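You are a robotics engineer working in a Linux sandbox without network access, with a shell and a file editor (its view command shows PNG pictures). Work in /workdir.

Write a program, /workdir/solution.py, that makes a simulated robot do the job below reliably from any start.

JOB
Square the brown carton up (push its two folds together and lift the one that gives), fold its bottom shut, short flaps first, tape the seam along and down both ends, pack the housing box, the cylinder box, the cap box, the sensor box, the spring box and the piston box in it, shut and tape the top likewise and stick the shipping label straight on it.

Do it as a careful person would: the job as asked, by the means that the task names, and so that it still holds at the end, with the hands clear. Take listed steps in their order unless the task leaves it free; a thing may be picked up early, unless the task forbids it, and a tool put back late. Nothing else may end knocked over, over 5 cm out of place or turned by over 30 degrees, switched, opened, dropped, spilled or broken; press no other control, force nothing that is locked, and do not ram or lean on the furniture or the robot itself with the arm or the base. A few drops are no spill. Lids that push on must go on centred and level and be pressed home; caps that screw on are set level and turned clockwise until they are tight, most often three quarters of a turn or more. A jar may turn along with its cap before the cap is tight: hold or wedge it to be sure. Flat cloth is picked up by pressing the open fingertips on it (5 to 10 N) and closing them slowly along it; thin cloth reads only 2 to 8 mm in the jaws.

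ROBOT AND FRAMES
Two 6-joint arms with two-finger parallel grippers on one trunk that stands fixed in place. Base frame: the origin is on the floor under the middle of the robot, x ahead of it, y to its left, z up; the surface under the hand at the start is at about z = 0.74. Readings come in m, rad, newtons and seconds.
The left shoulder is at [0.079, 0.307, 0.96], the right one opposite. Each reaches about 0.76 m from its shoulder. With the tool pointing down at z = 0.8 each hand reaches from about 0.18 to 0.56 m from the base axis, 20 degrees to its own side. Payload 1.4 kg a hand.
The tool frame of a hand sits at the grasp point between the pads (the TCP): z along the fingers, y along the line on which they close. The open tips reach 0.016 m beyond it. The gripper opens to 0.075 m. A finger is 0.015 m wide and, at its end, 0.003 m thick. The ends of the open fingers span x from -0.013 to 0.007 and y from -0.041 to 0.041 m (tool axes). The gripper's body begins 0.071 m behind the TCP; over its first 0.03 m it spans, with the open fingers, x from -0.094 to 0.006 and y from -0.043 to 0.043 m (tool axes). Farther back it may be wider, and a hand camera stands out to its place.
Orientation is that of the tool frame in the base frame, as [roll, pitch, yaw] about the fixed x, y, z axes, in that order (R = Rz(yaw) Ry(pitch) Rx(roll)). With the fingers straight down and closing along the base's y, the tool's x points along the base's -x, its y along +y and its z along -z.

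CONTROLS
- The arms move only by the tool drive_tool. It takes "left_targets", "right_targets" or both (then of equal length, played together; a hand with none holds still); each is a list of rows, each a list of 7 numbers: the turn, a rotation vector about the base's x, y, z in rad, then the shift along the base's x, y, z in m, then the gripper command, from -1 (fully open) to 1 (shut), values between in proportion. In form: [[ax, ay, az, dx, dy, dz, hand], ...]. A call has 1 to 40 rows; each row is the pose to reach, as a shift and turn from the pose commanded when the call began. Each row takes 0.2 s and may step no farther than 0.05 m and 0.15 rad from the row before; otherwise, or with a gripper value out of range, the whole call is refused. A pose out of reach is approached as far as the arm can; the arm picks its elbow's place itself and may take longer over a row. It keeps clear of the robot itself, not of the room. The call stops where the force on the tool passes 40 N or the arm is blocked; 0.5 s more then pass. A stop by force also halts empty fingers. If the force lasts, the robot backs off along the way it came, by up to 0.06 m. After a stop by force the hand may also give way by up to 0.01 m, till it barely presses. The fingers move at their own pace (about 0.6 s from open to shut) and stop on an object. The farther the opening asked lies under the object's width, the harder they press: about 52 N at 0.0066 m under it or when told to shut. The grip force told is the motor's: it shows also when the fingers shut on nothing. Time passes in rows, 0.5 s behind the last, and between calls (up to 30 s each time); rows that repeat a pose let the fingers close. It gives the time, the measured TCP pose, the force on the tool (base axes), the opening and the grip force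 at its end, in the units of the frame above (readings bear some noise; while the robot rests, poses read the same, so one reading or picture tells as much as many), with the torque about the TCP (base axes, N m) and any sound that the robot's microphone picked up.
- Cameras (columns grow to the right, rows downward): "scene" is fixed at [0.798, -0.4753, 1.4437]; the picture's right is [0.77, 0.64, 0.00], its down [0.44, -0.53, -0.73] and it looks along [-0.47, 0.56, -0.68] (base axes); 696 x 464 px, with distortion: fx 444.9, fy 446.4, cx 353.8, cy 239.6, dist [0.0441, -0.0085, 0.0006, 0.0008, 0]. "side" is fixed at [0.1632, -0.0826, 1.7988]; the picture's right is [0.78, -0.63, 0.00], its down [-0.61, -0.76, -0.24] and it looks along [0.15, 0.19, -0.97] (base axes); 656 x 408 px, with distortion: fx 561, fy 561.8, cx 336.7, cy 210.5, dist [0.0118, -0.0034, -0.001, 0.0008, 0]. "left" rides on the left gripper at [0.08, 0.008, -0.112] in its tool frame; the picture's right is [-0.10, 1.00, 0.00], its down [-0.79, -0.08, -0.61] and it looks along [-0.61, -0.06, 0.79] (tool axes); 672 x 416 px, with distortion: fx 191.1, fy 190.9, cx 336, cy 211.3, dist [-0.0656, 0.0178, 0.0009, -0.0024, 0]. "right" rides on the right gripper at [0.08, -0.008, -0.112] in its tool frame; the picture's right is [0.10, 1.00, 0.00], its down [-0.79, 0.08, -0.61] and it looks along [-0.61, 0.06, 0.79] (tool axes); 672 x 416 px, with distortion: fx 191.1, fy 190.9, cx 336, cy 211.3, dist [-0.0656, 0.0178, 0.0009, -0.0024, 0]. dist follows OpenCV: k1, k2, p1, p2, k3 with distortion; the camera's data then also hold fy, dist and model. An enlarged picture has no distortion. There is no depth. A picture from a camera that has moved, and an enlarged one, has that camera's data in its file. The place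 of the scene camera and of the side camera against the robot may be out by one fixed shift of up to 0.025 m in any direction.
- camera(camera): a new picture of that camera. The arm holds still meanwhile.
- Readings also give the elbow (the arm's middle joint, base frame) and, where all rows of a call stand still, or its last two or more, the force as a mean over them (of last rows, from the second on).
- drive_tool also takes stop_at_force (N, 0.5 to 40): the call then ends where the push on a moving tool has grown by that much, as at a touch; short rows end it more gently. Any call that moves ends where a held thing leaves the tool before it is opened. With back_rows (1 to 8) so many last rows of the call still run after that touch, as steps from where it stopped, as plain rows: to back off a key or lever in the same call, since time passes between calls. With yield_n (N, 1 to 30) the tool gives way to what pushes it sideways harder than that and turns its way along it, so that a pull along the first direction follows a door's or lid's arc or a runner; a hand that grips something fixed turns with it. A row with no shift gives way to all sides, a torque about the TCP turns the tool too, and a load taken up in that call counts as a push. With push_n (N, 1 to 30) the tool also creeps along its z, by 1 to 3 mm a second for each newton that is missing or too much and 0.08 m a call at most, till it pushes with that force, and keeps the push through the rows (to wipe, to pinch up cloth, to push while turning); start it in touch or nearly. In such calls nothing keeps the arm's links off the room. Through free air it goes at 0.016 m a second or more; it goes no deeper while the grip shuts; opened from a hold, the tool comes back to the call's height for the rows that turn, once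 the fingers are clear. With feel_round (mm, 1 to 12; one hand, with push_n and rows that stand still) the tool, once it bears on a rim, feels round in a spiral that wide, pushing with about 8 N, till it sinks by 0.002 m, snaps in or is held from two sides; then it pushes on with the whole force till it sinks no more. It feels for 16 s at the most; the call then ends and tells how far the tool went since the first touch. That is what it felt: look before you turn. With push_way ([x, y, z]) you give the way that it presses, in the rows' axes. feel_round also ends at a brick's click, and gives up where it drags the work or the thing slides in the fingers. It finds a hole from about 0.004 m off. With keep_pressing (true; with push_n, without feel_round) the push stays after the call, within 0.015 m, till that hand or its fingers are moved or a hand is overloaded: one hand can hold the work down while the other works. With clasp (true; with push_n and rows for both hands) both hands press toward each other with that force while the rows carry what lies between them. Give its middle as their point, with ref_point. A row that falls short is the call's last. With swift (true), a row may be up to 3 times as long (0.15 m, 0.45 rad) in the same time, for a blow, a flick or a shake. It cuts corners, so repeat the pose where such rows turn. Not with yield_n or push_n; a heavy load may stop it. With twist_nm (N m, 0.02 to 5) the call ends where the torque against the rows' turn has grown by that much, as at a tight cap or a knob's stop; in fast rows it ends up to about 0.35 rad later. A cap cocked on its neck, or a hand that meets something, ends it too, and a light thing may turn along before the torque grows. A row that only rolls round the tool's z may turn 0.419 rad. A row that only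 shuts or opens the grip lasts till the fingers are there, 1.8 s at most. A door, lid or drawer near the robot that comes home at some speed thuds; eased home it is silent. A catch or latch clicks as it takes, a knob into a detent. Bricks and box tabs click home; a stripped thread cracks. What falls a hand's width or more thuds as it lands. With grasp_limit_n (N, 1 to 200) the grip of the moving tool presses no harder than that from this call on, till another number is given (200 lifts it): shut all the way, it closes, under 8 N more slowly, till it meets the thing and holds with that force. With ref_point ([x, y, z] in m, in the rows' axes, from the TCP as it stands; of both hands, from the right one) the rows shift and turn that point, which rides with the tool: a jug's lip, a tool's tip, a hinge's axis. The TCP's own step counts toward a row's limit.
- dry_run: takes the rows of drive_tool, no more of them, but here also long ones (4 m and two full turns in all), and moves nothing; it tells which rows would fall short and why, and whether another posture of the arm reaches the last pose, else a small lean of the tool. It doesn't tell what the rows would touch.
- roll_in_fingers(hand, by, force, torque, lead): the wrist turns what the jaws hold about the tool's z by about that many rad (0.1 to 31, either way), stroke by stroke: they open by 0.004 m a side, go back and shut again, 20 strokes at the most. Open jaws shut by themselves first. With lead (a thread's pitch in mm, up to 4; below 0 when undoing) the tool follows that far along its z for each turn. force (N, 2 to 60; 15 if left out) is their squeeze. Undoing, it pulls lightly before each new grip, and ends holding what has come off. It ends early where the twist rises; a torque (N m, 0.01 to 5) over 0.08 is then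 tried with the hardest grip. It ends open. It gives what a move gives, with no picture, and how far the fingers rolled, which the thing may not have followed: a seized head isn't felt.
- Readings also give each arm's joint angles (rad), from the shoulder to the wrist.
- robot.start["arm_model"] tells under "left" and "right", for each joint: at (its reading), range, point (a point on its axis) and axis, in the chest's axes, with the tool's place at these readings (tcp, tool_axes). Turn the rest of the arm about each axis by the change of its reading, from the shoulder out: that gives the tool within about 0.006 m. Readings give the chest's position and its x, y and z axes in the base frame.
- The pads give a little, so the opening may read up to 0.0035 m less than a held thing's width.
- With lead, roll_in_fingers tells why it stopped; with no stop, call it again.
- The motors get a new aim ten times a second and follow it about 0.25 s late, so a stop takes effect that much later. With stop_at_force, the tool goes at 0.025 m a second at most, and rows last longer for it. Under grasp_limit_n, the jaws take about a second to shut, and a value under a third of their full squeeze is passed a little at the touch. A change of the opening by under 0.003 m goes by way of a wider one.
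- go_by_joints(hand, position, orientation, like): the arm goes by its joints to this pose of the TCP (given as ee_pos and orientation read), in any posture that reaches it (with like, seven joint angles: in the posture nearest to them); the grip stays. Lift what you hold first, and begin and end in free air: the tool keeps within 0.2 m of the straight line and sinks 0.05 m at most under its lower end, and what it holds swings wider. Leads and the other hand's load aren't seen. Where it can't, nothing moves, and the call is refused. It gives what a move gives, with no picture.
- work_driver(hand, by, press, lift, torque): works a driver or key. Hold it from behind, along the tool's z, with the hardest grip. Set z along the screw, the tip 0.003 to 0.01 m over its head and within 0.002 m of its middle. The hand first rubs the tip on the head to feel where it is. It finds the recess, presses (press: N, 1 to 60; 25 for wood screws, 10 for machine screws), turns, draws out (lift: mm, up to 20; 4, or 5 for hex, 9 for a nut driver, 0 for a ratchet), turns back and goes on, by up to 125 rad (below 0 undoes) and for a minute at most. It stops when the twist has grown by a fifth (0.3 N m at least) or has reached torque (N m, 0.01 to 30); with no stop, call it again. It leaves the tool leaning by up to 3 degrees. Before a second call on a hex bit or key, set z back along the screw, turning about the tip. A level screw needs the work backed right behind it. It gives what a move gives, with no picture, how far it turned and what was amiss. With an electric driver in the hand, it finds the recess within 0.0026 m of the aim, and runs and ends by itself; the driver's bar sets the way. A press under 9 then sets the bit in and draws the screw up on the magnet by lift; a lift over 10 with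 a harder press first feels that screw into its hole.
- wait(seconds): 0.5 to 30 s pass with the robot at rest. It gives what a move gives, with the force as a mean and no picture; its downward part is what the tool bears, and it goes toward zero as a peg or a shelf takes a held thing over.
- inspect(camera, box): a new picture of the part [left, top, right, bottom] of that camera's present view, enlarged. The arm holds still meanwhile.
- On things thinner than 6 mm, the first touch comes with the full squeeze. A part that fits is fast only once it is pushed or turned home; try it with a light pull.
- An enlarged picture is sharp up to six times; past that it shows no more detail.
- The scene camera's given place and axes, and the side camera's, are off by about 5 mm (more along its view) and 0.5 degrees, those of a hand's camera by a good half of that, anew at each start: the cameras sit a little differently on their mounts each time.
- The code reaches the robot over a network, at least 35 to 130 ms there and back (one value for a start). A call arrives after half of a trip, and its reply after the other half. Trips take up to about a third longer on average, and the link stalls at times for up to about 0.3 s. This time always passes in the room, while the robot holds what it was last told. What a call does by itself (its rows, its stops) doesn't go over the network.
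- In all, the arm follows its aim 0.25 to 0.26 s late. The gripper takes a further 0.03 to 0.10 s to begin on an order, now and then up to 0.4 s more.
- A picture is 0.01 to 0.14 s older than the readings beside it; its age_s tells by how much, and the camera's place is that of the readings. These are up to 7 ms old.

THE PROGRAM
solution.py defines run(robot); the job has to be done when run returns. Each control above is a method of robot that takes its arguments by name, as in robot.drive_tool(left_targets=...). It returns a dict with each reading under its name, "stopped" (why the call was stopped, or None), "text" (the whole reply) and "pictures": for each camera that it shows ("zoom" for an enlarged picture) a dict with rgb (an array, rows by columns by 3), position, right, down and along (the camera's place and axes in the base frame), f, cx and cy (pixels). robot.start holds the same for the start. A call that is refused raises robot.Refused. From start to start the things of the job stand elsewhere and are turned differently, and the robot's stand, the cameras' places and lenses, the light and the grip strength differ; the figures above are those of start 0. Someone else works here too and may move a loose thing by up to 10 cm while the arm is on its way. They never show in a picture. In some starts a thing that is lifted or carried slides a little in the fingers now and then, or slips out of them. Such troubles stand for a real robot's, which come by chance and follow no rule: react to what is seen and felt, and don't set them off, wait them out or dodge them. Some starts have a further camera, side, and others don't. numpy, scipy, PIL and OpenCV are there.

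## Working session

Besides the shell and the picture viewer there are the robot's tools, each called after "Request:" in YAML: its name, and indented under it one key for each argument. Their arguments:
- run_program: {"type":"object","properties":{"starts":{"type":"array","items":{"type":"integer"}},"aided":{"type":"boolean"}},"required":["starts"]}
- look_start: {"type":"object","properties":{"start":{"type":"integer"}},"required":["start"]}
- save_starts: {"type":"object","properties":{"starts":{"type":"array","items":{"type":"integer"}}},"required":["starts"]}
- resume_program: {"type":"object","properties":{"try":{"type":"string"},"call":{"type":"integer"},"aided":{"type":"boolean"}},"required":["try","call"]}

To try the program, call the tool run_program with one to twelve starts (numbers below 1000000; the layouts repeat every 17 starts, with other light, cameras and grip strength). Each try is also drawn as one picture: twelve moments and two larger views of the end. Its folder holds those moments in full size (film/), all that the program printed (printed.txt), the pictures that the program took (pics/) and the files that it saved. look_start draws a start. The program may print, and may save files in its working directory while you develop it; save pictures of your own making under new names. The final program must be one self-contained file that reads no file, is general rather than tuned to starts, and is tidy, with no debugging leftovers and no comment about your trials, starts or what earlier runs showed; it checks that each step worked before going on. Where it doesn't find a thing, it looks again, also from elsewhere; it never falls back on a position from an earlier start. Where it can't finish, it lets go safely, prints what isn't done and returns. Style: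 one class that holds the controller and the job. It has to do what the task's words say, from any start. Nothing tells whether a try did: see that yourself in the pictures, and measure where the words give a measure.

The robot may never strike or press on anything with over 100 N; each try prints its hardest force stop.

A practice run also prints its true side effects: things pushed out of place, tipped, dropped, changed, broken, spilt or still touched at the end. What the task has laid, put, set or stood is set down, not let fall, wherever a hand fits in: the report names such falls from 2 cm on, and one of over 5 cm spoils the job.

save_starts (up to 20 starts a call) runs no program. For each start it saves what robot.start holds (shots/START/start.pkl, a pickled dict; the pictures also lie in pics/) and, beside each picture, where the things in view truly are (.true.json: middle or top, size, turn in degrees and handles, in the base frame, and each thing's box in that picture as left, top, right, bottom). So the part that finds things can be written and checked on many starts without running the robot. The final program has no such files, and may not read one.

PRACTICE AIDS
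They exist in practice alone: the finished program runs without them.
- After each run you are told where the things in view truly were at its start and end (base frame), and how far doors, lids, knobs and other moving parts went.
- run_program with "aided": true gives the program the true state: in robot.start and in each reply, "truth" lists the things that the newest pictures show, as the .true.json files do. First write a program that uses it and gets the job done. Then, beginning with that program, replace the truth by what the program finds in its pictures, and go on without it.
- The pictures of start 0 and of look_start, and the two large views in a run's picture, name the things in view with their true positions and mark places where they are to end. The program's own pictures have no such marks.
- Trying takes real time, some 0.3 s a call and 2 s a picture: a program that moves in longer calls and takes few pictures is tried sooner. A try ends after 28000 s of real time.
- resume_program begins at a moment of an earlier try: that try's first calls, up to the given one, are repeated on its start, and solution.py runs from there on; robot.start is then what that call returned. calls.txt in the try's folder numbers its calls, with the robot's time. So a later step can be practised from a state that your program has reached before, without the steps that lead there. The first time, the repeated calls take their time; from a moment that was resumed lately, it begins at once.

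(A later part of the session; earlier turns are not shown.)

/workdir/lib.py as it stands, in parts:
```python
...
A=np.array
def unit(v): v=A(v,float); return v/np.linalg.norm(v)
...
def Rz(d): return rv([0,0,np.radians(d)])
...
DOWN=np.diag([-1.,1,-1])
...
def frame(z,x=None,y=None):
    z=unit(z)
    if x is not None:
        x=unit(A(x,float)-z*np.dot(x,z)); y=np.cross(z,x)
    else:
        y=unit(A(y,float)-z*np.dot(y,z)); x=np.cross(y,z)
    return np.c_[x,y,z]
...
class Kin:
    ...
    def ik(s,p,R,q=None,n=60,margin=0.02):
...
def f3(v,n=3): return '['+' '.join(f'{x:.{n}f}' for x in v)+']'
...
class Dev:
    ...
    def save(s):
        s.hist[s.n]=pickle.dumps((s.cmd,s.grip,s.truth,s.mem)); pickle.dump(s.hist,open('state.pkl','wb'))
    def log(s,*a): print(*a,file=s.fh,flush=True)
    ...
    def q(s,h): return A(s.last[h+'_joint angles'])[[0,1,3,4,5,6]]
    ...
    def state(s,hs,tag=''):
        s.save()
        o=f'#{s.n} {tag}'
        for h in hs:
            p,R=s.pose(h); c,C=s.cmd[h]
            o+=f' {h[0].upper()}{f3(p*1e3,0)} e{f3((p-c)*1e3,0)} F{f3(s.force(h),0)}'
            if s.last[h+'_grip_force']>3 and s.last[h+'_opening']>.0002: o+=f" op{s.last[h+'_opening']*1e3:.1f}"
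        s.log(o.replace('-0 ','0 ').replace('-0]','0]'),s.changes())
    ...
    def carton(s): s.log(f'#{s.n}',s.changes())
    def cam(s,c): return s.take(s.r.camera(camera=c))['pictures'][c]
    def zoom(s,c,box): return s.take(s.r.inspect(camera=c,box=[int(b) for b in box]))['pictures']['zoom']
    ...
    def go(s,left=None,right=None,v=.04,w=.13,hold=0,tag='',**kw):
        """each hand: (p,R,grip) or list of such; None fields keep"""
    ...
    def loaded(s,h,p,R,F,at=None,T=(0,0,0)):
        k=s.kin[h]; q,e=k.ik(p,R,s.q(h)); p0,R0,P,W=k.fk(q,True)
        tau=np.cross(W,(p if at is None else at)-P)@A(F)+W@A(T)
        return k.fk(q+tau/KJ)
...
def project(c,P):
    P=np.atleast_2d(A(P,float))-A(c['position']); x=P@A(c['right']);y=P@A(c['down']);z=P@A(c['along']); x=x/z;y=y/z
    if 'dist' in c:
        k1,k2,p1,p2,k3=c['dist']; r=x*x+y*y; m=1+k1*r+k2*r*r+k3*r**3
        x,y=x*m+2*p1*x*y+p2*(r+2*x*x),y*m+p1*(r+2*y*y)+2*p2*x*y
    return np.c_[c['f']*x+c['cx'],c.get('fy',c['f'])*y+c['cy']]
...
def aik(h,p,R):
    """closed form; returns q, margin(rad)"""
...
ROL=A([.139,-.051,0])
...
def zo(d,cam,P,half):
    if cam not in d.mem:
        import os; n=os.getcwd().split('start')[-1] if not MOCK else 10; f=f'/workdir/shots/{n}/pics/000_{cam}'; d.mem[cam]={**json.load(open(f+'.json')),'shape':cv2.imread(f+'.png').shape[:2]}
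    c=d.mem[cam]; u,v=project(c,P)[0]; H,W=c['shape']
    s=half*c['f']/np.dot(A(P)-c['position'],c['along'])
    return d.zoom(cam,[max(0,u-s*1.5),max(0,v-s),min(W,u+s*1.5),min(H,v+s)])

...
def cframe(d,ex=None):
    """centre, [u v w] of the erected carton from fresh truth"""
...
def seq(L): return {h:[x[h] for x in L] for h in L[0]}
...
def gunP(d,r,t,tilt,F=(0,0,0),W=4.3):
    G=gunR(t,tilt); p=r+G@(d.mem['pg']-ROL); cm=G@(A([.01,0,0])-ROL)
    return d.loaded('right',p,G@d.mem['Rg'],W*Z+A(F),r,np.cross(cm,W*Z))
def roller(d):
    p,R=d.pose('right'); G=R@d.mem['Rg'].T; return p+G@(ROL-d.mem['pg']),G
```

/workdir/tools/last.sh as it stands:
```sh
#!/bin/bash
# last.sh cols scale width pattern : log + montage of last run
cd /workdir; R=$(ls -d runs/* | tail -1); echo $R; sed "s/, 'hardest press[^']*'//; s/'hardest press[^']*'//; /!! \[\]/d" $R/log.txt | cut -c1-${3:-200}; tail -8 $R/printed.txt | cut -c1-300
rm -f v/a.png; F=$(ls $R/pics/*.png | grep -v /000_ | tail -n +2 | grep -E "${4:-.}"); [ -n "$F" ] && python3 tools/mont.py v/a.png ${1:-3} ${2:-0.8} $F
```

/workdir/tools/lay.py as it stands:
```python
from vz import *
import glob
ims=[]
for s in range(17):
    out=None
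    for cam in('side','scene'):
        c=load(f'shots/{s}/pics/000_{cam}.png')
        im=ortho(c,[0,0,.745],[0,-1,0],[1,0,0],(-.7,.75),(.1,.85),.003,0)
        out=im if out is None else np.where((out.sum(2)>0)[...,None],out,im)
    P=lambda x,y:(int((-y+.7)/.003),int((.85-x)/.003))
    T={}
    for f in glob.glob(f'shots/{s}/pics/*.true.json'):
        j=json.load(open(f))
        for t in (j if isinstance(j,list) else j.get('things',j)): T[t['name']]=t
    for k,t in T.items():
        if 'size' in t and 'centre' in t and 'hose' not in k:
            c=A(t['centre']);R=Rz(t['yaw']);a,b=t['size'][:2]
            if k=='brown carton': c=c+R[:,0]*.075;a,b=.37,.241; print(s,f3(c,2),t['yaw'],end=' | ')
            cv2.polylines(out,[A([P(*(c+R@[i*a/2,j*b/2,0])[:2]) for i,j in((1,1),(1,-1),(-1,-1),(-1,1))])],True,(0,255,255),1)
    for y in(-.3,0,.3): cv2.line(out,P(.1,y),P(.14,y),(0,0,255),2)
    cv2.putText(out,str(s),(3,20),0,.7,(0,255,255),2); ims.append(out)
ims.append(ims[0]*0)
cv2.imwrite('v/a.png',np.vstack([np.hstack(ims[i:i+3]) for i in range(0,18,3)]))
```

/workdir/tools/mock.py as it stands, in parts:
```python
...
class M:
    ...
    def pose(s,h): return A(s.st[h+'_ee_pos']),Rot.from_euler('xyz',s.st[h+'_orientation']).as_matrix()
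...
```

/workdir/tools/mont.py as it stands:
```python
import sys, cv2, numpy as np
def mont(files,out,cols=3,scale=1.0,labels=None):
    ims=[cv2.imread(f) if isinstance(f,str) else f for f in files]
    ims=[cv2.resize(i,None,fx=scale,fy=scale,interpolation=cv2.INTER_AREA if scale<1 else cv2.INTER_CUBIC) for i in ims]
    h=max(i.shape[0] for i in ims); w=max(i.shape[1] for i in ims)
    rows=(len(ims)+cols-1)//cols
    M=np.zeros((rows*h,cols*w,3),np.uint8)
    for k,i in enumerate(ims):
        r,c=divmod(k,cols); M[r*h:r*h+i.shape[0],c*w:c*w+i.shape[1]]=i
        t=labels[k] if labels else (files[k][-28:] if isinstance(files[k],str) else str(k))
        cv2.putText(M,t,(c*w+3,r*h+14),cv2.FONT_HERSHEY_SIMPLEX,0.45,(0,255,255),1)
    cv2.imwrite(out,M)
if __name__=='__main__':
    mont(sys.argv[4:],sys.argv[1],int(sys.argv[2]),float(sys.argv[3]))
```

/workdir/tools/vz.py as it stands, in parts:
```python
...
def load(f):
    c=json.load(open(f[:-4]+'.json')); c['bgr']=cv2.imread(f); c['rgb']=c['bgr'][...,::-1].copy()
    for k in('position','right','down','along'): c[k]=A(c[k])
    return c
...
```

Request:
resume_program:
  try: "028_start10"
  call: 136
  aided: true

```text
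start 10: the program ran to its end; ended at 278 s after 18 calls; force stops 0; side effects: pk gun is still touched; picture: runs/034_start10/film.png
truly, at the start (base frame, m): brown carton middle [0.342, 0.166, 0.742], turned -91.0 degrees; housing box middle [0.381, 0.54, 0.763], turned -89.0 degrees; brown carton inside top [0.303, 0.167, 0.818], turned -91.0 degrees; cylinder box middle [0.379, 0.41, 0.765], turned -94.0 degrees; cap box middle [0.301, 0.542, 0.766], turned -92.0 degrees; sensor box middle [0.299, 0.412, 0.761], turned -88.0 degrees; spring box middle [0.228, 0.543, 0.762], turned -87.0 degrees; piston box middle [0.226, 0.413, 0.763], turned -93.0 degrees; shipping label middle [0.48, -0.303, 0.815], turned -110.0 degrees; brown carton back bottom flap middle [0.255, 0.018, 0.751], turned to 0.0 degrees (shut 90.0, open 0.0); brown carton back wall middle [0.339, 0.016, 0.751], turned to 178.0 degrees (shut 90.0, open 0.0); brown carton front bottom flap middle [0.259, 0.168, 0.742], turned to 0.1 degrees (shut 90.0, open 0.0); brown carton back top flap middle [0.423, 0.014, 0.751], turned to 0.0 degrees (shut 90.0, open 0.0); brown carton left bottom flap middle [0.263, 0.203, 0.748], turned to 0.0 degrees (shut 90.0, open 0.0); brown carton left wall middle [0.343, 0.201, 0.748], turned to 2.0 degrees (shut 90.0, open 0.0); brown carton front top flap middle [0.426, 0.164, 0.742], turned to 0.1 degrees (shut 90.0, open 0.0)
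truly, at the end (base frame, m): brown carton middle [0.326, -0.086, 0.861], turned -69.0 degrees; housing box middle [0.381, 0.541, 0.763], turned -89.0 degrees; brown carton inside top [0.397, -0.058, 0.901], turned -69.0 degrees; cylinder box middle [0.379, 0.415, 0.765], turned -93.0 degrees; cap box middle [0.301, 0.542, 0.766], turned -92.0 degrees; sensor box middle [0.299, 0.412, 0.761], turned -88.0 degrees; spring box middle [0.228, 0.544, 0.762], turned -87.0 degrees; piston box middle [0.226, 0.414, 0.763], turned -93.0 degrees; shipping label middle [0.48, -0.303, 0.815], turned -110.0 degrees; red tape gun middle [0.349, -0.207, 1.078], turned -117.0 degrees; brown carton left wall middle [0.357, 0.044, 0.861], turned to 88.4 degrees (shut 90.0, open 0.0); brown carton left bottom flap middle [0.37, 0.009, 0.9], turned to 95.4 degrees (shut 90.0, open 0.0); brown carton right bottom flap middle [0.426, -0.128, 0.902], turned to 92.5 degrees (shut 90.0, open 0.0); brown carton front bottom flap middle [0.361, -0.072, 0.907], turned to 90.5 degrees (shut 90.0, open 0.0); brown carton left top flap middle [0.358, 0.044, 0.782], turned to 1.3 degrees (shut 90.0, open 0.0); brown carton back bottom flap middle [0.435, -0.048, 0.907], turned to 90.2 degrees (shut 90.0, open 0.0)
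truly, parts that move: brown carton back bottom flap turns from 90 (shut) to 0 (open) degrees: 0 at the start, 0 to 90.4 on the way, 90.2 at the end; brown carton back wall turns from 90 (shut) to 0 (open) degrees: 178 at the start, 91.6 to 178 on the way, 91.6 at the end; brown carton front bottom flap turns from 90 (shut) to 0 (open) degrees: 0.1 at the start, 0.1 to 90.6 on the way, 90.5 at the end; brown carton back top flap turns from 90 (shut) to 0 (open) degrees: 0 at the start, 0 to 0 on the way, 0 at the end; brown carton left bottom flap turns from 90 (shut) to 0 (open) degrees: 0 at the start, 0 to 96.5 on the way, 95.4 at the end; brown carton left wall turns from 90 (shut) to 0 (open) degrees: 2 at the start, 2 to 88.4 on the way, 88.4 at the end; brown carton front top flap turns from 90 (shut) to 0 (open) degrees: 0.1 at the start, 0.1 to 0.1 on the way, 0.1 at the end; brown carton right bottom flap turns from 90 (shut) to 0 (open) degrees: 92.7 at the start, 92.5 to 92.7 on the way, 92.5 at the end
```

```bash
cd /workdir && tools/last.sh 2 0.8 220
```

```text
runs/034_start10
#137  L[190 430 972] e[0 0 2] F[3 1 2] carton[299 4 861]y-73t90 fbf=90.5 lbf=95.8 rbf=92.6
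#138  R[352 95 1107] e[1 -4 -1] F[-1 -3 -1] op21.7 kbf=90.3 lbf=95.7 lw=88.4 gun[353 70 1071]y-61t94
   !! ['heard: rip, rip, rip']
    roller s,v,z [149 4 13] tilt 68 true-read [9 -2 -0]
#139  R[310 205 1071] e[2 -14 11] F[0 -10 1] op21.7 ltf=1 gun[315 165 1052]y-67t96
   !! ['heard: rip, rip']
    roller s,v,z [182 1 20] tilt 39 true-read [6 -3 -5]
#140  R[301 217 1064] e[0 -9 2] F[0 -6 0] op21.7 lbf=95.6 gun[307 176 1047]y-66t97
    roller s,v,z [186 -1 22] tilt 35 true-read [6 -3 -5]
#141  R[298 222 1064] e[1 -8 2] F[1 3 2] op21.7 carton[299 5 861]y-73t90 gun[303 181 1046]y-66t98
    roller s,v,z [192 1 22] tilt 34 true-read [6 -5 -7]
#142  R[298 221 1062] e[-1 -5 8] F[2 8 2] op21.7 gun[303 180 1045]y-66t98
    roller s,v,z [188 -1 23] tilt 33 true-read [6 -4 -7]
#143  R[300 214 1052] e[-3 -7 10] F[0 -3 3] op21.7 carton[299 4 861]y-73t90 kbf=90.2 gun[301 173 1039]y-68t97
   !! ['heard: rip']
    roller s,v,z [173 -6 22] tilt 30 true-read [8 -6 -6]
#144  R[300 212 1046] e[-4 -10 18] F[-1 -3 3] op21.7 lbf=95.5 gun[301 169 1035]y-69t97
    roller s,v,z [165 -9 22] tilt 27 true-read [7 -7 -6]
#145  R[300 208 1039] e[-5 -15 21] F[0 0 5] op21.7 gun[300 164 1030]y-70t97
    roller s,v,z [157 -13 21] tilt 25 true-read [6 -6 -6]
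#146  R[319 184 1079] e[3 -34 35] F[0 -6 5] op21.7 carton[301 5 861]y-73t90 kw=91.6 gun[320 145 1058]y-69t98
   !! ['heard: rip']
    roller s,v,z [173 -3 16] tilt 44 true-read [7 -3 -2]
#147  R[330 170 1104] e[2 -9 48] F[-1 1 6] op21.7 carton[297 38 884]y-73t90 rbf=92.5 gun[330 149 1066]y-44t100
   !! ['heard: rip']
    roller s,v,z [243 18 8] tilt 73 true-read [9 -3 1]
#148  R[335 134 1025] e[-6 -1 -28] F[1 7 -3] op21.7 carton[326 -86 861]y-69t90 lbf=95.4 ltf=1.3 gun[330 118 982]y-72t90
   !! ['heard: snap']
    roller s,v,z [234 -15 -71] tilt 81 true-read [11 -2 -2]
#149  R[332 160 1044] e[-5 -3 -28] F[-1 -9 -7] op21.7 gun[330 147 1000]y-20t93
    roller s,v,z [272 -1 -52] tilt 85 true-read [9 -0 -1]
#150  R[354 -190 1118] e[-8 -1 -26] F[2 2 0] op21.7 gun[350 -208 1079]y-115t87
#151  L[364 215 960] e[1 2 0] F[-4 -1 -1] gun[349 -207 1078]y-117t87
```

View /workdir/v/a.png

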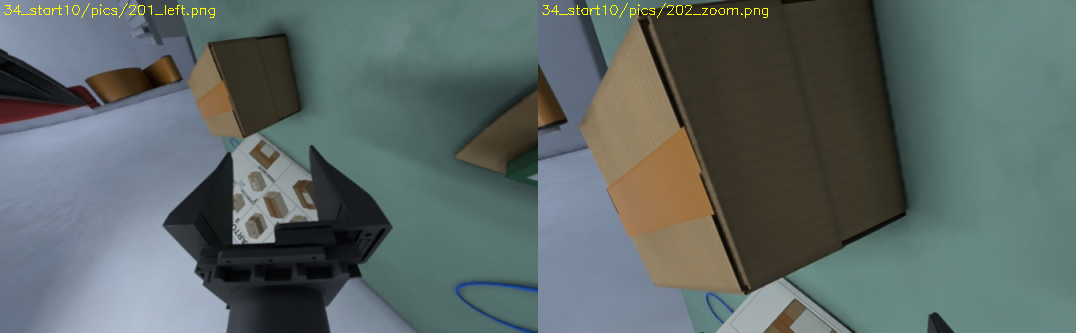

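```bash
cd /workdir && python3 - <<'EOF'
s=open('lib.py').read()
s=s.replace("k=s.kin[h]; q,e=k.ik(p,R,s.q(h)); p0","k=s.kin[h]; q,e=k.ik(p,R,aik(h,p,R)[0])\n        if e>.002: print('UNREACHABLE',s.n,h,f3(p),round(e,3))\n        p0")
open('lib.py','w').write(s)
EOF
cat > solution.py <<'EOF'
import sys; sys.path.insert(0,'/workdir')
from lib import *
def run(robot):
    d=Dev(robot,(34,151))
    c,C=cframe(d,([.397,-.058,.861],Rz(-69))); u=unit(C[:,0]*[1,1,0]); v=np.cross(Z,u); E=c+.1135*u+.049*Z
    def P(s,z,tilt,Fs=0,Fz=0): return gunP(d,E-(s-.008)*u+(z-np.interp(tilt,[35,90],[-.006,.003]))*Z,-u,tilt,-Fs*u+Fz*Z)
    def rep():
        r,G=roller(d); g=d.truth['red tape gun']; e=A(g['centre'])-(r-G@ROL)
        d.log('    roller s,v,z',f3(A([-u,v,Z])@(r-E)*1e3,0),'tilt %.0f'%np.degrees(np.arctan2(-G[2,0],G[:,0]@u)),'true-read',f3(A([-u,v,Z])@e*1e3,0))
    d.go(left=[(A([.4,.35,.95]),DOWN,-1),(A([.19,.43,.97]),DOWN)])
    d.go(right=[P(.1,.05,60),P(.1,.02,60)]); rep()
    d.go(right=[P(.1,.012,60,0,-5)],v=.004,hold=2); rep()
    d.go(right=[P(.21,.012,38,1,-4)],v=.008); rep()
    for s,z,a,b in((.227,.012,1,-2),(.242,.008,1,-1),(.241,0,0,-1),(.239,-.015,-1,-1),(.239,-.03,-1.5,-1),(.239,-.042,-1.5,-1)):
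        d.go(right=P(s,z,35,a,b),v=.005,hold=1); rep()
    zo(d,'side',E-.227*u,.12)
    for t,s in((55,.244),(70,.25),(85,.253)): d.go(right=P(s,-.046,t,0,-1),v=.01,w=.07,hold=1); rep()
    d.go(right=P(.28,-.05,85),v=.01); rep()
    p,R=d.pose("right")
    d.go(right=[(p+[0,0,.09],R),(p+[0.03,-.25,.1],R)])
    T=E-.227*u-.03*Z
    R=frame([.1,-.75,-.65],x=-X)
    d.go(left=[(A([.4,.35,.95]),DOWN,-1),(T-.12*R[:,2]-.03*R[:,0],R)])
    c=d.cam('left'); uv=project(c,T)[0]; d.zoom('left',[uv[0]-105,uv[1]-70,uv[0]+105,uv[1]+70])
    d.save()
EOF
python3 tools/mock.py 34 151
```

```text
#157 right row 3/4 margin 3 [80 57 31 59 164 1]
#158 right row 1/4 margin 3 [80 57 32 59 164 1]
#159 right row 1/5 margin 4 [80 56 36 58 165 1]
mock done
```

Request:
resume_program:
  try: "034_start10"
  call: 151
  aided: true

```text
start 10: the program ran to its end; ended at 312 s after 19 calls; force stops 0; side effects: pk gun is still touched; picture: runs/035_start10/film.png
truly, at the start (base frame, m): brown carton middle [0.342, 0.166, 0.742], turned -91.0 degrees; housing box middle [0.381, 0.54, 0.763], turned -89.0 degrees; brown carton inside top [0.303, 0.167, 0.818], turned -91.0 degrees; cylinder box middle [0.379, 0.41, 0.765], turned -94.0 degrees; cap box middle [0.301, 0.542, 0.766], turned -92.0 degrees; sensor box middle [0.299, 0.412, 0.761], turned -88.0 degrees; spring box middle [0.228, 0.543, 0.762], turned -87.0 degrees; piston box middle [0.226, 0.413, 0.763], turned -93.0 degrees; shipping label middle [0.48, -0.303, 0.815], turned -110.0 degrees; brown carton back bottom flap middle [0.255, 0.018, 0.751], turned to 0.0 degrees (shut 90.0, open 0.0); brown carton back wall middle [0.339, 0.016, 0.751], turned to 178.0 degrees (shut 90.0, open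 0.0); brown carton front bottom flap middle [0.259, 0.168, 0.742], turned to 0.1 degrees (shut 90.0, open 0.0); brown carton back top flap middle [0.423, 0.014, 0.751], turned to 0.0 degrees (shut 90.0, open 0.0); brown carton left bottom flap middle [0.263, 0.203, 0.748], turned to 0.0 degrees (shut 90.0, open 0.0); brown carton left wall middle [0.343, 0.201, 0.748], turned to 2.0 degrees (shut 90.0, open 0.0); brown carton front top flap middle [0.426, 0.164, 0.742], turned to 0.1 degrees (shut 90.0, open 0.0)
truly, at the end (base frame, m): brown carton middle [0.329, -0.094, 0.861], turned -68.0 degrees; housing box middle [0.381, 0.541, 0.763], turned -89.0 degrees; brown carton inside top [0.401, -0.066, 0.901], turned -68.0 degrees; cylinder box middle [0.379, 0.415, 0.765], turned -93.0 degrees; cap box middle [0.301, 0.542, 0.766], turned -92.0 degrees; sensor box middle [0.299, 0.412, 0.761], turned -88.0 degrees; spring box middle [0.228, 0.544, 0.762], turned -87.0 degrees; piston box middle [0.226, 0.414, 0.763], turned -93.0 degrees; shipping label middle [0.48, -0.303, 0.815], turned -110.0 degrees; red tape gun middle [0.368, -0.197, 1.078], turned -125.0 degrees; brown carton left wall middle [0.361, 0.037, 0.861], turned to 88.4 degrees (shut 90.0, open 0.0); brown carton left bottom flap middle [0.374, 0.001, 0.9], turned to 94.8 degrees (shut 90.0, open 0.0); brown carton left top flap middle [0.361, 0.036, 0.782], turned to 1.3 degrees (shut 90.0, open 0.0); brown carton back bottom flap middle [0.438, -0.055, 0.907], turned to 90.1 degrees (shut 90.0, open 0.0); brown carton front bottom flap middle [0.365, -0.08, 0.907], turned to 90.5 degrees (shut 90.0, open 0.0); brown carton back wall middle [0.474, -0.041, 0.861], turned to 91.6 degrees (shut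 90.0, open 0.0)
truly, parts that move: brown carton back bottom flap turns from 90 (shut) to 0 (open) degrees: 0 at the start, 0 to 90.4 on the way, 90.1 at the end; brown carton back wall turns from 90 (shut) to 0 (open) degrees: 178 at the start, 91.6 to 178 on the way, 91.6 at the end; brown carton front bottom flap turns from 90 (shut) to 0 (open) degrees: 0.1 at the start, 0.1 to 90.6 on the way, 90.5 at the end; brown carton back top flap turns from 90 (shut) to 0 (open) degrees: 0 at the start, 0 to 0 on the way, 0 at the end; brown carton left bottom flap turns from 90 (shut) to 0 (open) degrees: 0 at the start, 0 to 96.5 on the way, 94.8 at the end; brown carton left wall turns from 90 (shut) to 0 (open) degrees: 2 at the start, 2 to 88.4 on the way, 88.4 at the end; brown carton front top flap turns from 90 (shut) to 0 (open) degrees: 0.1 at the start, 0.1 to 0.1 on the way, 0.1 at the end; brown carton right bottom flap turns from 90 (shut) to 0 (open) degrees: 92.7 at the start, 92.1 to 92.7 on the way, 92.1 at the end
```

```bash
cd /workdir && tools/last.sh 2 0.8 220
```

```text
runs/035_start10
  cframe 7 [397 -60 861] u [0.36 -0.93 -0.00] w [-0.00 0.00 -1.00]
#152  L[192 431 971] e[2 1 1] F[1 0 1] rw=88.4 gun[349 -207 1078]y-118t87
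#153  R[386 -18 1112] e[-5 2 -22] F[1 3 -2] op21.7 gun[391 -48 1082]y-63t94
    roller s,v,z [95 -0 25] tilt 61 true-read [8 -1 1]
#154  R[386 -19 1098] e[-1 -1 1] F[-1 0 1] op21.7 rbf=92.4 gun[389 -48 1070]y-64t93
   !! ['heard: rip']
    roller s,v,z [94 -3 12] tilt 60 true-read [9 -2 2]
#155  R[325 143 1074] e[1 -8 2] F[0 3 2] op21.7 carton[325 -86 861]y-69t90 kbf=90.1 gun[332 104 1054]y-65t94
   !! ['heard: rip, rip, rip']
    roller s,v,z [211 4 19] tilt 41 true-read [7 -3 -4]
#156  R[316 173 1056] e[0 5 -18] F[1 -2 -3] op21.7 carton[326 -87 861]y-69t90 lbf=95.3 gun[323 134 1036]y-64t94
    roller s,v,z [239 6 3] tilt 40 true-read [7 -3 -5]
#157  R[310 185 1056] e[0 7 -19] F[0 -1 -6] op21.7 gun[318 147 1035]y-64t94
    roller s,v,z [251 5 5] tilt 39 true-read [8 -3 -7]
#158  R[312 181 1045] e[-2 9 -22] F[0 2 -2] op21.7 gun[318 142 1026]y-66t93
    roller s,v,z [241 2 -1] tilt 36 true-read [8 -3 -6]
#159  R[314 174 1031] e[-2 10 -21] F[-1 -1 -5] op21.7 gun[318 135 1013]y-67t93
    roller s,v,z [229 -1 -11] tilt 34 true-read [9 -5 -7]
#160  R[314 171 1019] e[-3 10 -18] F[0 -3 -3] op21.7 lbf=95.2 gun[318 132 1002]y-67t93
    roller s,v,z [226 -3 -22] tilt 34 true-read [9 -5 -6]
#161  R[314 171 1008] e[-3 10 -17] F[0 1 -3] op21.7 lbf=95.1 gun[319 132 991]y-67t93
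    roller s,v,z [226 -3 -33] tilt 34 true-read [9 -4 -6]
#163  R[329 131 1032] e[-4 4 -23] F[1 3 -3] op21.7 carton[326 -88 861]y-69t90 lbf=95 gun[332 100 1001]y-64t93
    roller s,v,z [239 -2 -48] tilt 55 true-read [10 -3 -4]
#164  R[344 94 1045] e[-5 2 -24] F[1 3 -3] op21.7 kw=91.6 gun[345 71 1008]y-61t93
    roller s,v,z [243 -3 -49] tilt 69 true-read [11 -1 -1]
#165  R[360 54 1051] e[-6 2 -20] F[0 2 -2] op21.7 carton[329 -94 861]y-68t90 lbf=94.9 gun[358 42 1009]y-3t94
    roller s,v,z [253 2 -45] tilt 86 true-read [11 -1 2]
#166  R[351 72 1046] e[-7 -5 -29] F[0 -3 -6] op21.7 lbf=94.8 gun[351 58 1004]y-19t93
    roller s,v,z [270 -2 -51] tilt 85 true-read [8 0 2]
#167  R[372 -181 1118] e[-9 -3 -28] F[1 2 -3] op21.7 rbf=92.1 gun[369 -198 1079]y-124t87
   !! ['heard: snap']
#168  L[376 140 959] e[1 1 -1] F[6 1 0] gun[368 -197 1079]y-124t87
```

View /workdir/v/a.png

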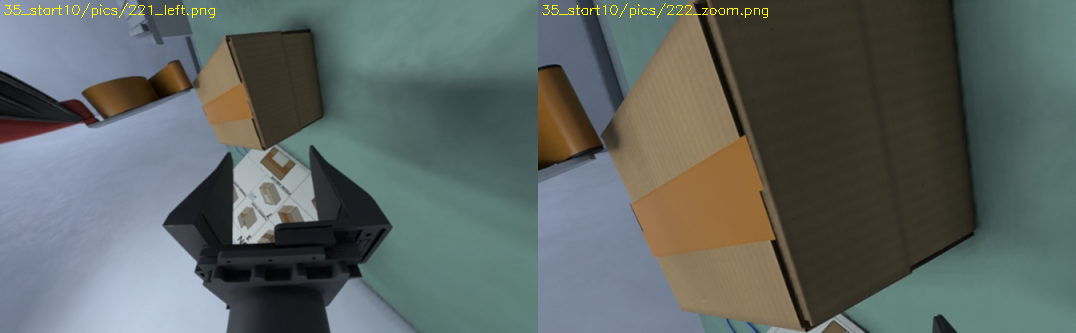

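```bash
cd /workdir && python3 - <<'EOF'
s=open('solution.py').read()
L=s.split('\n')
o=[]
for l in L:
    if 'P(.1,' in l or 'P(.21,' in l or '.19,.43' in l: continue
    l=l.replace('(34,151)','(35,158)').replace("c,C=cframe(d,([.397,-.058,.861],Rz(-69)))","c,C=A([.397,-.060,.861]),Rz(-69)")
    if l.startswith('    for s,z,a,b'): l="    for s,z,a,b in((.225,-.01,-1,-1),(.21,-.025,-1.5,-1),(.195,-.042,-1.5,-1)):"
    l=l.replace("((55,.244),(70,.25),(85,.253))","((55,.205),(70,.21),(88,.21))").replace("P(.28,-.05,85)","P(.25,-.04,90)").replace("T=E-.227*u","T=E-.19*u")
    o.append(l)
open('solution.py','w').write('\n'.join(o))
EOF
python3 tools/mock.py 35 158
```

```text
mock done
```

Request:
resume_program:
  try: "035_start10"
  call: 158
  aided: true

```text
start 10: the program ran to its end; ended at 313 s after 12 calls; force stops 0; side effects: pk gun is still touched; picture: runs/036_start10/film.png
truly, at the start (base frame, m): brown carton middle [0.342, 0.166, 0.742], turned -91.0 degrees; housing box middle [0.381, 0.54, 0.763], turned -89.0 degrees; brown carton inside top [0.303, 0.167, 0.818], turned -91.0 degrees; cylinder box middle [0.379, 0.41, 0.765], turned -94.0 degrees; cap box middle [0.301, 0.542, 0.766], turned -92.0 degrees; sensor box middle [0.299, 0.412, 0.761], turned -88.0 degrees; spring box middle [0.228, 0.543, 0.762], turned -87.0 degrees; piston box middle [0.226, 0.413, 0.763], turned -93.0 degrees; shipping label middle [0.48, -0.303, 0.815], turned -110.0 degrees; brown carton back bottom flap middle [0.255, 0.018, 0.751], turned to 0.0 degrees (shut 90.0, open 0.0); brown carton back wall middle [0.339, 0.016, 0.751], turned to 178.0 degrees (shut 90.0, open 0.0); brown carton front bottom flap middle [0.259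, 0.168, 0.742], turned to 0.1 degrees (shut 90.0, open 0.0); brown carton back top flap middle [0.423, 0.014, 0.751], turned to 0.0 degrees (shut 90.0, open 0.0); brown carton left bottom flap middle [0.263, 0.203, 0.748], turned to 0.0 degrees (shut 90.0, open 0.0); brown carton left wall middle [0.343, 0.201, 0.748], turned to 2.0 degrees (shut 90.0, open 0.0); brown carton front top flap middle [0.426, 0.164, 0.742], turned to 0.1 degrees (shut 90.0, open 0.0)
truly, at the end (base frame, m): brown carton middle [0.345, -0.137, 0.861], turned -68.0 degrees; housing box middle [0.381, 0.541, 0.763], turned -89.0 degrees; brown carton inside top [0.416, -0.108, 0.901], turned -68.0 degrees; cylinder box middle [0.379, 0.415, 0.765], turned -93.0 degrees; cap box middle [0.301, 0.542, 0.766], turned -92.0 degrees; sensor box middle [0.299, 0.412, 0.761], turned -88.0 degrees; spring box middle [0.228, 0.544, 0.762], turned -87.0 degrees; piston box middle [0.226, 0.414, 0.763], turned -93.0 degrees; shipping label middle [0.48, -0.303, 0.815], turned -110.0 degrees; red tape gun middle [0.383, -0.238, 1.083], turned 154.0 degrees; brown carton left wall middle [0.375, -0.006, 0.861], turned to 88.4 degrees (shut 90.0, open 0.0); brown carton left bottom flap middle [0.388, -0.042, 0.9], turned to 94.6 degrees (shut 90.0, open 0.0); brown carton left top flap middle [0.375, -0.007, 0.782], turned to 1.3 degrees (shut 90.0, open 0.0); brown carton back bottom flap middle [0.453, -0.097, 0.907], turned to 90.1 degrees (shut 90.0, open 0.0); brown carton front bottom flap middle [0.38, -0.122, 0.907], turned to 90.5 degrees (shut 90.0, open 0.0); brown carton back wall middle [0.489, -0.083, 0.861], turned to 91.6 degrees (shut 90.0, open 0.0)
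truly, parts that move: brown carton back bottom flap turns from 90 (shut) to 0 (open) degrees: 0 at the start, 0 to 90.2 on the way, 90.1 at the end; brown carton back wall turns from 90 (shut) to 0 (open) degrees: 178 at the start, 91.6 to 178 on the way, 91.6 at the end; brown carton front bottom flap turns from 90 (shut) to 0 (open) degrees: 0.1 at the start, 0.1 to 90.5 on the way, 90.5 at the end; brown carton back top flap turns from 90 (shut) to 0 (open) degrees: 0 at the start, 0 to 0 on the way, 0 at the end; brown carton left bottom flap turns from 90 (shut) to 0 (open) degrees: 0 at the start, 0 to 95.4 on the way, 94.6 at the end; brown carton left wall turns from 90 (shut) to 0 (open) degrees: 2 at the start, 2 to 88.4 on the way, 88.4 at the end; brown carton front top flap turns from 90 (shut) to 0 (open) degrees: 0.1 at the start, 0.1 to 0.1 on the way, 0.1 at the end; brown carton right bottom flap turns from 90 (shut) to 0 (open) degrees: 92.5 at the start, 92 to 92.5 on the way, 92 at the end
```

```bash
cd /workdir && tools/last.sh 2 0.8 220
```

```text
runs/036_start10
#159  R[318 161 1031] e[-2 10 -25] F[-1 -4 -5] op21.7 carton[329 -96 861]y-68t90 lbf=95.2 gun[322 122 1014]y-66t93
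    roller s,v,z [216 -0 -11] tilt 35 true-read [9 -5 -6]
#160  R[324 144 1018] e[-3 9 -22] F[-1 4 -4] op21.7 carton[336 -117 861]y-68t90 lbf=95 gun[328 104 1002]y-67t93
    roller s,v,z [195 -3 -22] tilt 34 true-read [9 -4 -6]
#161  R[328 129 1001] e[-3 8 -21] F[-1 3 -5] op21.7 carton[342 -131 861]y-68t90 lbf=94.8 gun[333 89 986]y-67t93
    roller s,v,z [180 -4 -38] tilt 34 true-read [8 -4 -5]
#163  R[342 95 1033] e[-5 4 -22] F[1 8 -2] op21.7 carton[342 -132 861]y-68t90 gun[345 64 1003]y-64t93
    roller s,v,z [200 -1 -47] tilt 55 true-read [10 -3 -3]
#164  R[358 57 1046] e[-5 2 -23] F[1 2 -5] op21.7 kw=91.6 gun[359 34 1009]y-61t93
    roller s,v,z [204 -2 -49] tilt 70 true-read [10 -2 -1]
#165  R[378 5 1051] e[-7 2 -20] F[1 4 -2] op21.7 carton[345 -137 861]y-68t90 lbf=94.6 gun[377 -4 1009]y43t94
    roller s,v,z [211 3 -44] tilt 89 true-read [10 -0 3]
#166  R[367 28 1052] e[-7 -7 -32] F[0 0 -3] op21.7 gun[366 18 1010]y57t93
    roller s,v,z [240 -1 -42] tilt 90 true-read [8 -0 2]
#167  R[388 -224 1124] e[-9 -2 -29] F[1 2 -6] op21.7 rbf=92 rw=88.4 gun[384 -238 1083]y154t87
   !! ['heard: snap']
#168  L[389 105 960] e[1 1 -1] F[-4 0 -2] gun[383 -238 1083]y154t87
```

View /workdir/v/a.png

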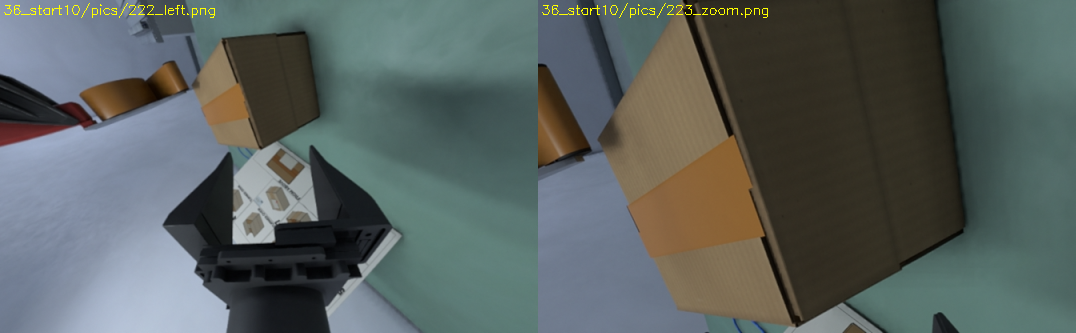

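```bash
cd /workdir
grep -n "gun" runs/026_start10/solution.py; python3 - <<'EOF'
import json
for t in json.load(open('/workdir/shots/10/pics/000_scene.true.json')):
    if 'gun' in t['name'] or 'label' in t['name'] or 'card' in t['name'] or 'feeder' in t['name']: print(t)
EOF
cat runs/025_start10/solution.py runs/026_start10/solution.py | grep -v import
```

```text
22:    d.cam('scene'); d.carton(); d.cam('right'); g=d.truth['red tape gun']; G=Rz(g['yaw'])
def run(robot):
    d=Dev(robot,(20,101)); d.cam('side')
    c,C=cframe(d); u=unit(C[:,0]*[1,1,0]); v=np.cross(Z,u)
    RL=frame(.5*u-.87*Z,x=-u); RR=frame(-.4*u+.45*v-.8*Z,x=-v)
    H=c+.075*v+.0455*Z-.06*u; pl=H+.06*Z+.002*v
    def P(t,F=6):
        r=np.interp(t,[30,90],[.058,.05]); t=np.radians(t); nr=np.sin(t)*Z-np.cos(t)*v
        p=c-.075*v+.0455*Z+r*(np.sin(t)*v+np.cos(t)*Z)+.007*nr+.035*u
        return (*d.loaded('right',*tipat(p,RR),-F*nr,p),1)
    x=P(-20,0)
    d.go(left=[(pl+.05*Z,RL,0),(pl,),(pl,RL,1)],right=[(A([.33,-.14,1.0]),),(x[0]+.02*Z,RR,1),x],v=.02,hold=3)
    def Q(t,F=0): T=about(u,t); return d.loaded('left',H+T@(.06*Z+.002*v),T@RL,-4*Z-F*v,H,.35*u-F*.08*Z)
    d.go(left=[Q(15),Q(31)],w=.08,tag='far')
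    for t in(0,20,45,70,90): d.go(right=P(t),left=Q(31,5*np.cos(np.radians(t))),v=.01,tag=f'to{t}')
    d.go(right=P(90,11),v=.01); d.cam('scene')
    def S(t,F=5):
        t=np.radians(t); nr=np.sin(t)*Z+np.cos(t)*v; p=H+.052*(np.cos(t)*Z-np.sin(t)*v)+.0035*nr+.003*Z
        return (*d.loaded('left',*tipat(p-.023*v,RL),-F*nr,p-.023*v*np.sin(t)**4),g_of(.046))
    d.go(left=[(None,None,g_of(.046))]*2+[S(30,3)],v=.01)
    for t in(45,60,75,90): d.go(left=S(t),v=.01,tag=f'far{t}')
    d.go(left=S(90,15),v=.01,hold=2,tag='hold')
    d.go(right=[P(90,0),(x[0]+.02*Z,),(A([.28,-.3,.95]),DOWN,-1)],v=.02,tag='back')
    d.cam('right'); g=d.truth['red tape gun']; G=Rz(g['yaw'])
    Rg=frame([np.sin(.349),0,-np.cos(.349)],x=X); pg=A([-.045,-.0175,-.005]); p=A(g['centre'])+G@pg
    d.go(right=[(p+.08*Z,G@Rg,-1),(p,)],hold=2,v=.03); d.go(right=(p,None,1),hold=4); d.go(right=(p+.16*Z,),v=.02)
    d.mem.update(pg=pg,Rg=Rg); d.cam('scene'); cframe(d,(c,C)); d.save()
def run(robot):
    d=Dev(robot,(25,111))
    c,C=cframe(d); u=unit(C[:,0]*[1,1,0]); v=np.cross(Z,u)
    RL=frame(.5*u-.87*Z,x=-u); RR=frame(-.4*u+.45*v-.8*Z,x=-v)
    H=c+.075*v+.0455*Z-.06*u; pl=H+.06*Z+.002*v
    def P(t,F=6):
        r=np.interp(t,[30,90],[.058,.05]); t=np.radians(t); nr=np.sin(t)*Z-np.cos(t)*v
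        p=c-.075*v+.0455*Z+r*(np.sin(t)*v+np.cos(t)*Z)+.007*nr+.035*u
        return (*d.loaded('right',*tipat(p,RR),-F*nr,p),1)
    x=P(-20,0)
    def Q(t): T=about(u,t); return d.loaded('left',H+T@(.06*Z+.002*v),T@RL,-3*Z,H,.45*u)
    for t in(45,62): d.go(left=Q(t),w=.08,tag='far')
    def S(t,tilt,op,F=10):
        R=about(u,tilt)@RL; t=np.radians(t); nr=np.sin(t)*Z+np.cos(t)*v; p=H+.008*u+.048*(np.cos(t)*Z-np.sin(t)*v)+.0035*nr+.003*Z*(1-tilt/62)
        m=p-op/2*about(u,tilt)@v
        return (*d.loaded('left',*tipat(m,R),-F*nr,p if F<12 else m),g_of(op))
    for a in((62,55,.015),(64,40,.03),(68,20,.045),(75,0,.05),(90,0,.05)): d.go(left=S(*a),v=.01,tag=f'far{a}')
    d.go(left=S(90,0,.05,18),v=.01,hold=2,tag='hold')
    d.go(right=[P(90,0),(x[0]+.02*Z,),(A([.28,-.3,.95]),DOWN,-1)],v=.02,tag='back')
    d.cam('scene'); d.carton(); d.cam('right'); g=d.truth['red tape gun']; G=Rz(g['yaw'])
    Rg=frame([np.sin(.349),0,-np.cos(.349)],x=X); pg=A([-.045,-.0175,-.005]); p=A(g['centre'])+G@pg
    d.go(right=[(p+.08*Z,G@Rg,-1),(p,)],hold=2,v=.03); d.go(right=(p,None,1),hold=4); d.go(right=(p+.16*Z,),v=.02)
    d.mem.update(pg=pg,Rg=Rg); d.cam('scene'); cframe(d,(c,C)); d.save()Traceback (most recent call last):
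  File "<stdin>", line 3, in <module>
TypeError: string indices must be integers, not 'str'
```

```bash
cd /workdir && cat >> tools/vz.py <<'EOF'
def things(s):
    import glob; T={}
    for f in glob.glob(f'/workdir/shots/{s}/pics/*.true.json'):
        j=json.load(open(f))
        for t in (j if isinstance(j,list) else j.get('things',j)): T[t['name']]=t
    return T
EOF
python3 - <<'EOF'
import sys; sys.path.insert(0,'/workdir/tools')
from vz import *
for k,t in things(10).items():
    if 'carton' not in k and 'box' not in k: print({a:b for a,b in t.items() if a not in('box','pixel_box')})
print(pickle.load(open('/workdir/shots/10/start.pkl','rb'))['arm_model']['left'].keys())
EOF
python3 tools/lay.py >/dev/null
```

```text
{'name': 'shipping label', 'centre': [0.48, -0.303, 0.815], 'size': [0.076, 0.114, 0.0], 'yaw': -110.0, 'tilt': 0, 'foot_top_z': [0.814, 0.816]}
dict_keys(['at', 'range', 'point', 'axis', 'slides', 'tcp', 'tool_axes'])
```

View /workdir/v/a.png

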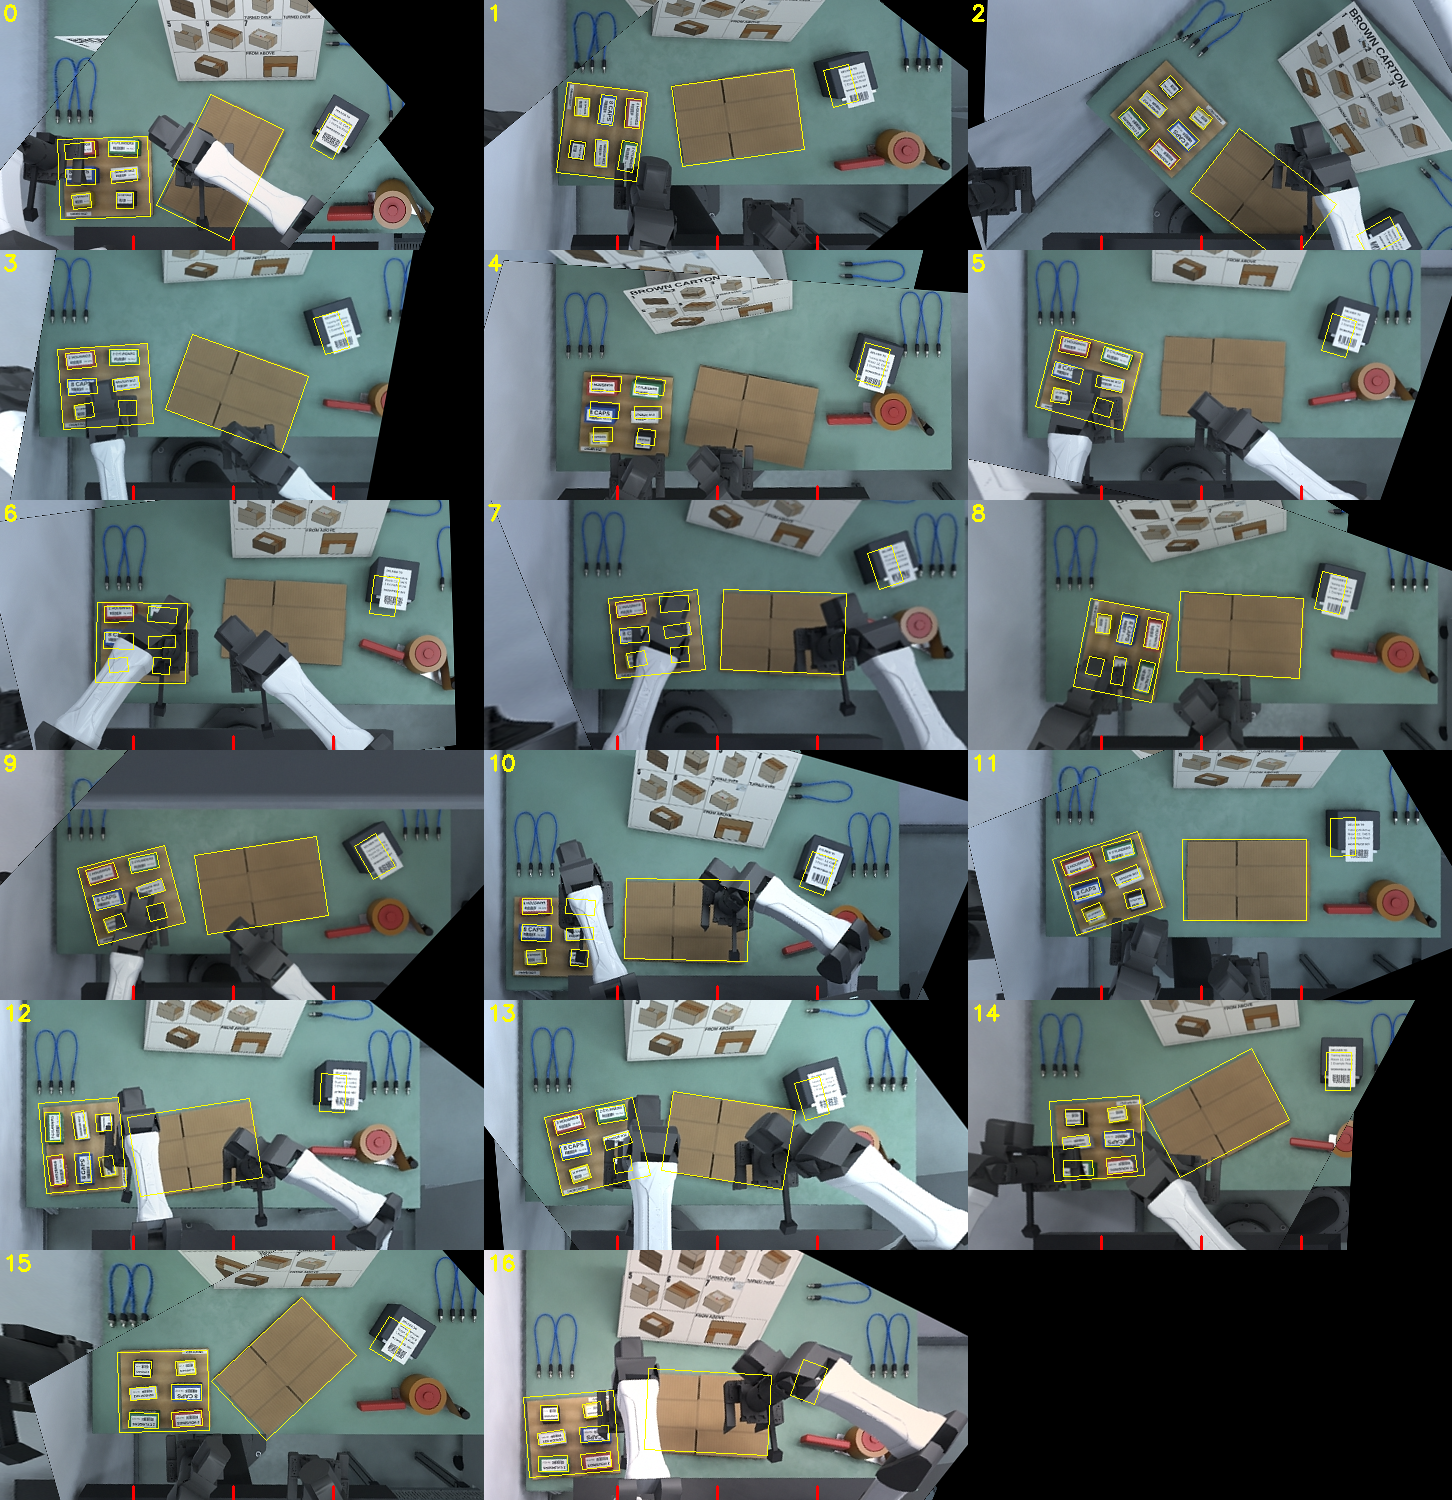

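```bash
cd /workdir && grep -n "gun" runs/026_start10/log.txt | cut -c1-150 | head -5; cat > solution.py <<'EOF'
import sys; sys.path.insert(0,'/workdir')
from lib import *
def run(robot):
    d=Dev(robot,(36,168))
    c,C=cframe(d,([.416,-.108,.861],Rz(-68))); u=unit(C[:,0]*[1,1,0]); v=np.cross(Z,u)
    S=pickle.load(open('/workdir/runs/026_start10/state.pkl','rb')); p,R=min((pickle.loads(S[k])[0]['right'] for k in S if k>120),key=lambda a:a[0][2])
    T=np.cross(R@d.mem['Rg'].T@(A([.01,0,0])-d.mem['pg']),4.3*Z)
    d.go(left=(A([.33,.25,.95]),DOWN,1),right=[(A([.3,-.35,1.0]),),d.loaded('right',p+.1*Z,R,4.3*Z,T=T),d.loaded('right',p+.01*Z,R,4.3*Z,T=T)])
    d.go(right=(p,R),v=.005,hold=2); d.go(right=(p,R,-1),hold=3); d.go(right=(p+.15*Z,))
    def K(m,gap,F):
        o={}
        for h,s in(('right',-1),('left',1)):
            n=s*u; R=frame(np.sin(.7)*n-np.cos(.7)*Z,x=-v)@Rz(-s*15); at=m-n*(.1135+gap)
            o[h]=(*d.loaded(h,at-R@A([-.008,0,.016])-.002*n,R,F*n,at),1)
        return o
    m=c-.03*v-.06*Z
    d.go(**seq([K(m+.14*Z,.03,0),K(m,.02,0)]),v=.03)
    d.go(**K(m,0,3),v=.005,hold=2); d.cam('scene')
    for z in(.03,.06,.08,.10,.125):
        d.go(**K(m+z*Z,0,3),v=.005,hold=2); cframe(d,(c,C)); zo(d,'scene',c,.2)
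    for z in(.08,.05):
        d.go(**K(m+z*Z,0,3),v=.005,hold=2); cframe(d,(c,C)); zo(d,'scene',c,.2)
    d.go(**K(m+.05*Z,.03,0),v=.01); d.go(**K(m+.17*Z,.05,0)); d.cam('scene'); cframe(d,(c,C))
    d.save()
EOF
python3 tools/mock.py 36 168
```

```text
13:#124  R[276 -306 765] e[-1 0 1] F[0 0 2] op22.0 gun[302 -346 770]y-76t2
14:#125  R[270 -300 913] e[-7 5 -11] F[-2 0 -8] op21.8 gun[295 -340 914]y-77t3
#173 right row 15/20 margin -23 [-6 64 34 111 58 -23]
#176 right row 7/9 margin 3 [-2 63 61 85 54 -19]
#178 right row 7/9 margin -1 [-2 60 59 89 54 -19]
#180 right row 5/7 margin -5 [-2 59 58 93 54 -19]
#182 right row 5/7 margin -8 [-2 58 55 96 54 -19]
#184 right row 6/8 margin -13 [-2 57 51 101 54 -19]
#186 right row 1/12 margin -12 [-2 57 52 100 54 -19]
#188 right row 1/9 margin -4 [-2 59 58 92 54 -19]
#190 right row 5/5 margin -5 [-6 66 50 93 58 -23]
UNREACHABLE 190 right [0.446 -0.284 0.985] 0.208
#191 right row 5/6 margin -6 [-8 67 14 94 59 -23]
mock done
```

```bash
cd /workdir && sed -i 's/np.cos(.7)\*Z,x=-v)@Rz(-s\*15)/np.cos(.7)*Z+.45*v,x=-v)/; s/at-R@A(\[-.008,0,.016\])/at-R@A([.007,0,.016])/' solution.py && python3 tools/mock.py 36 168
```

```text
mock done
```

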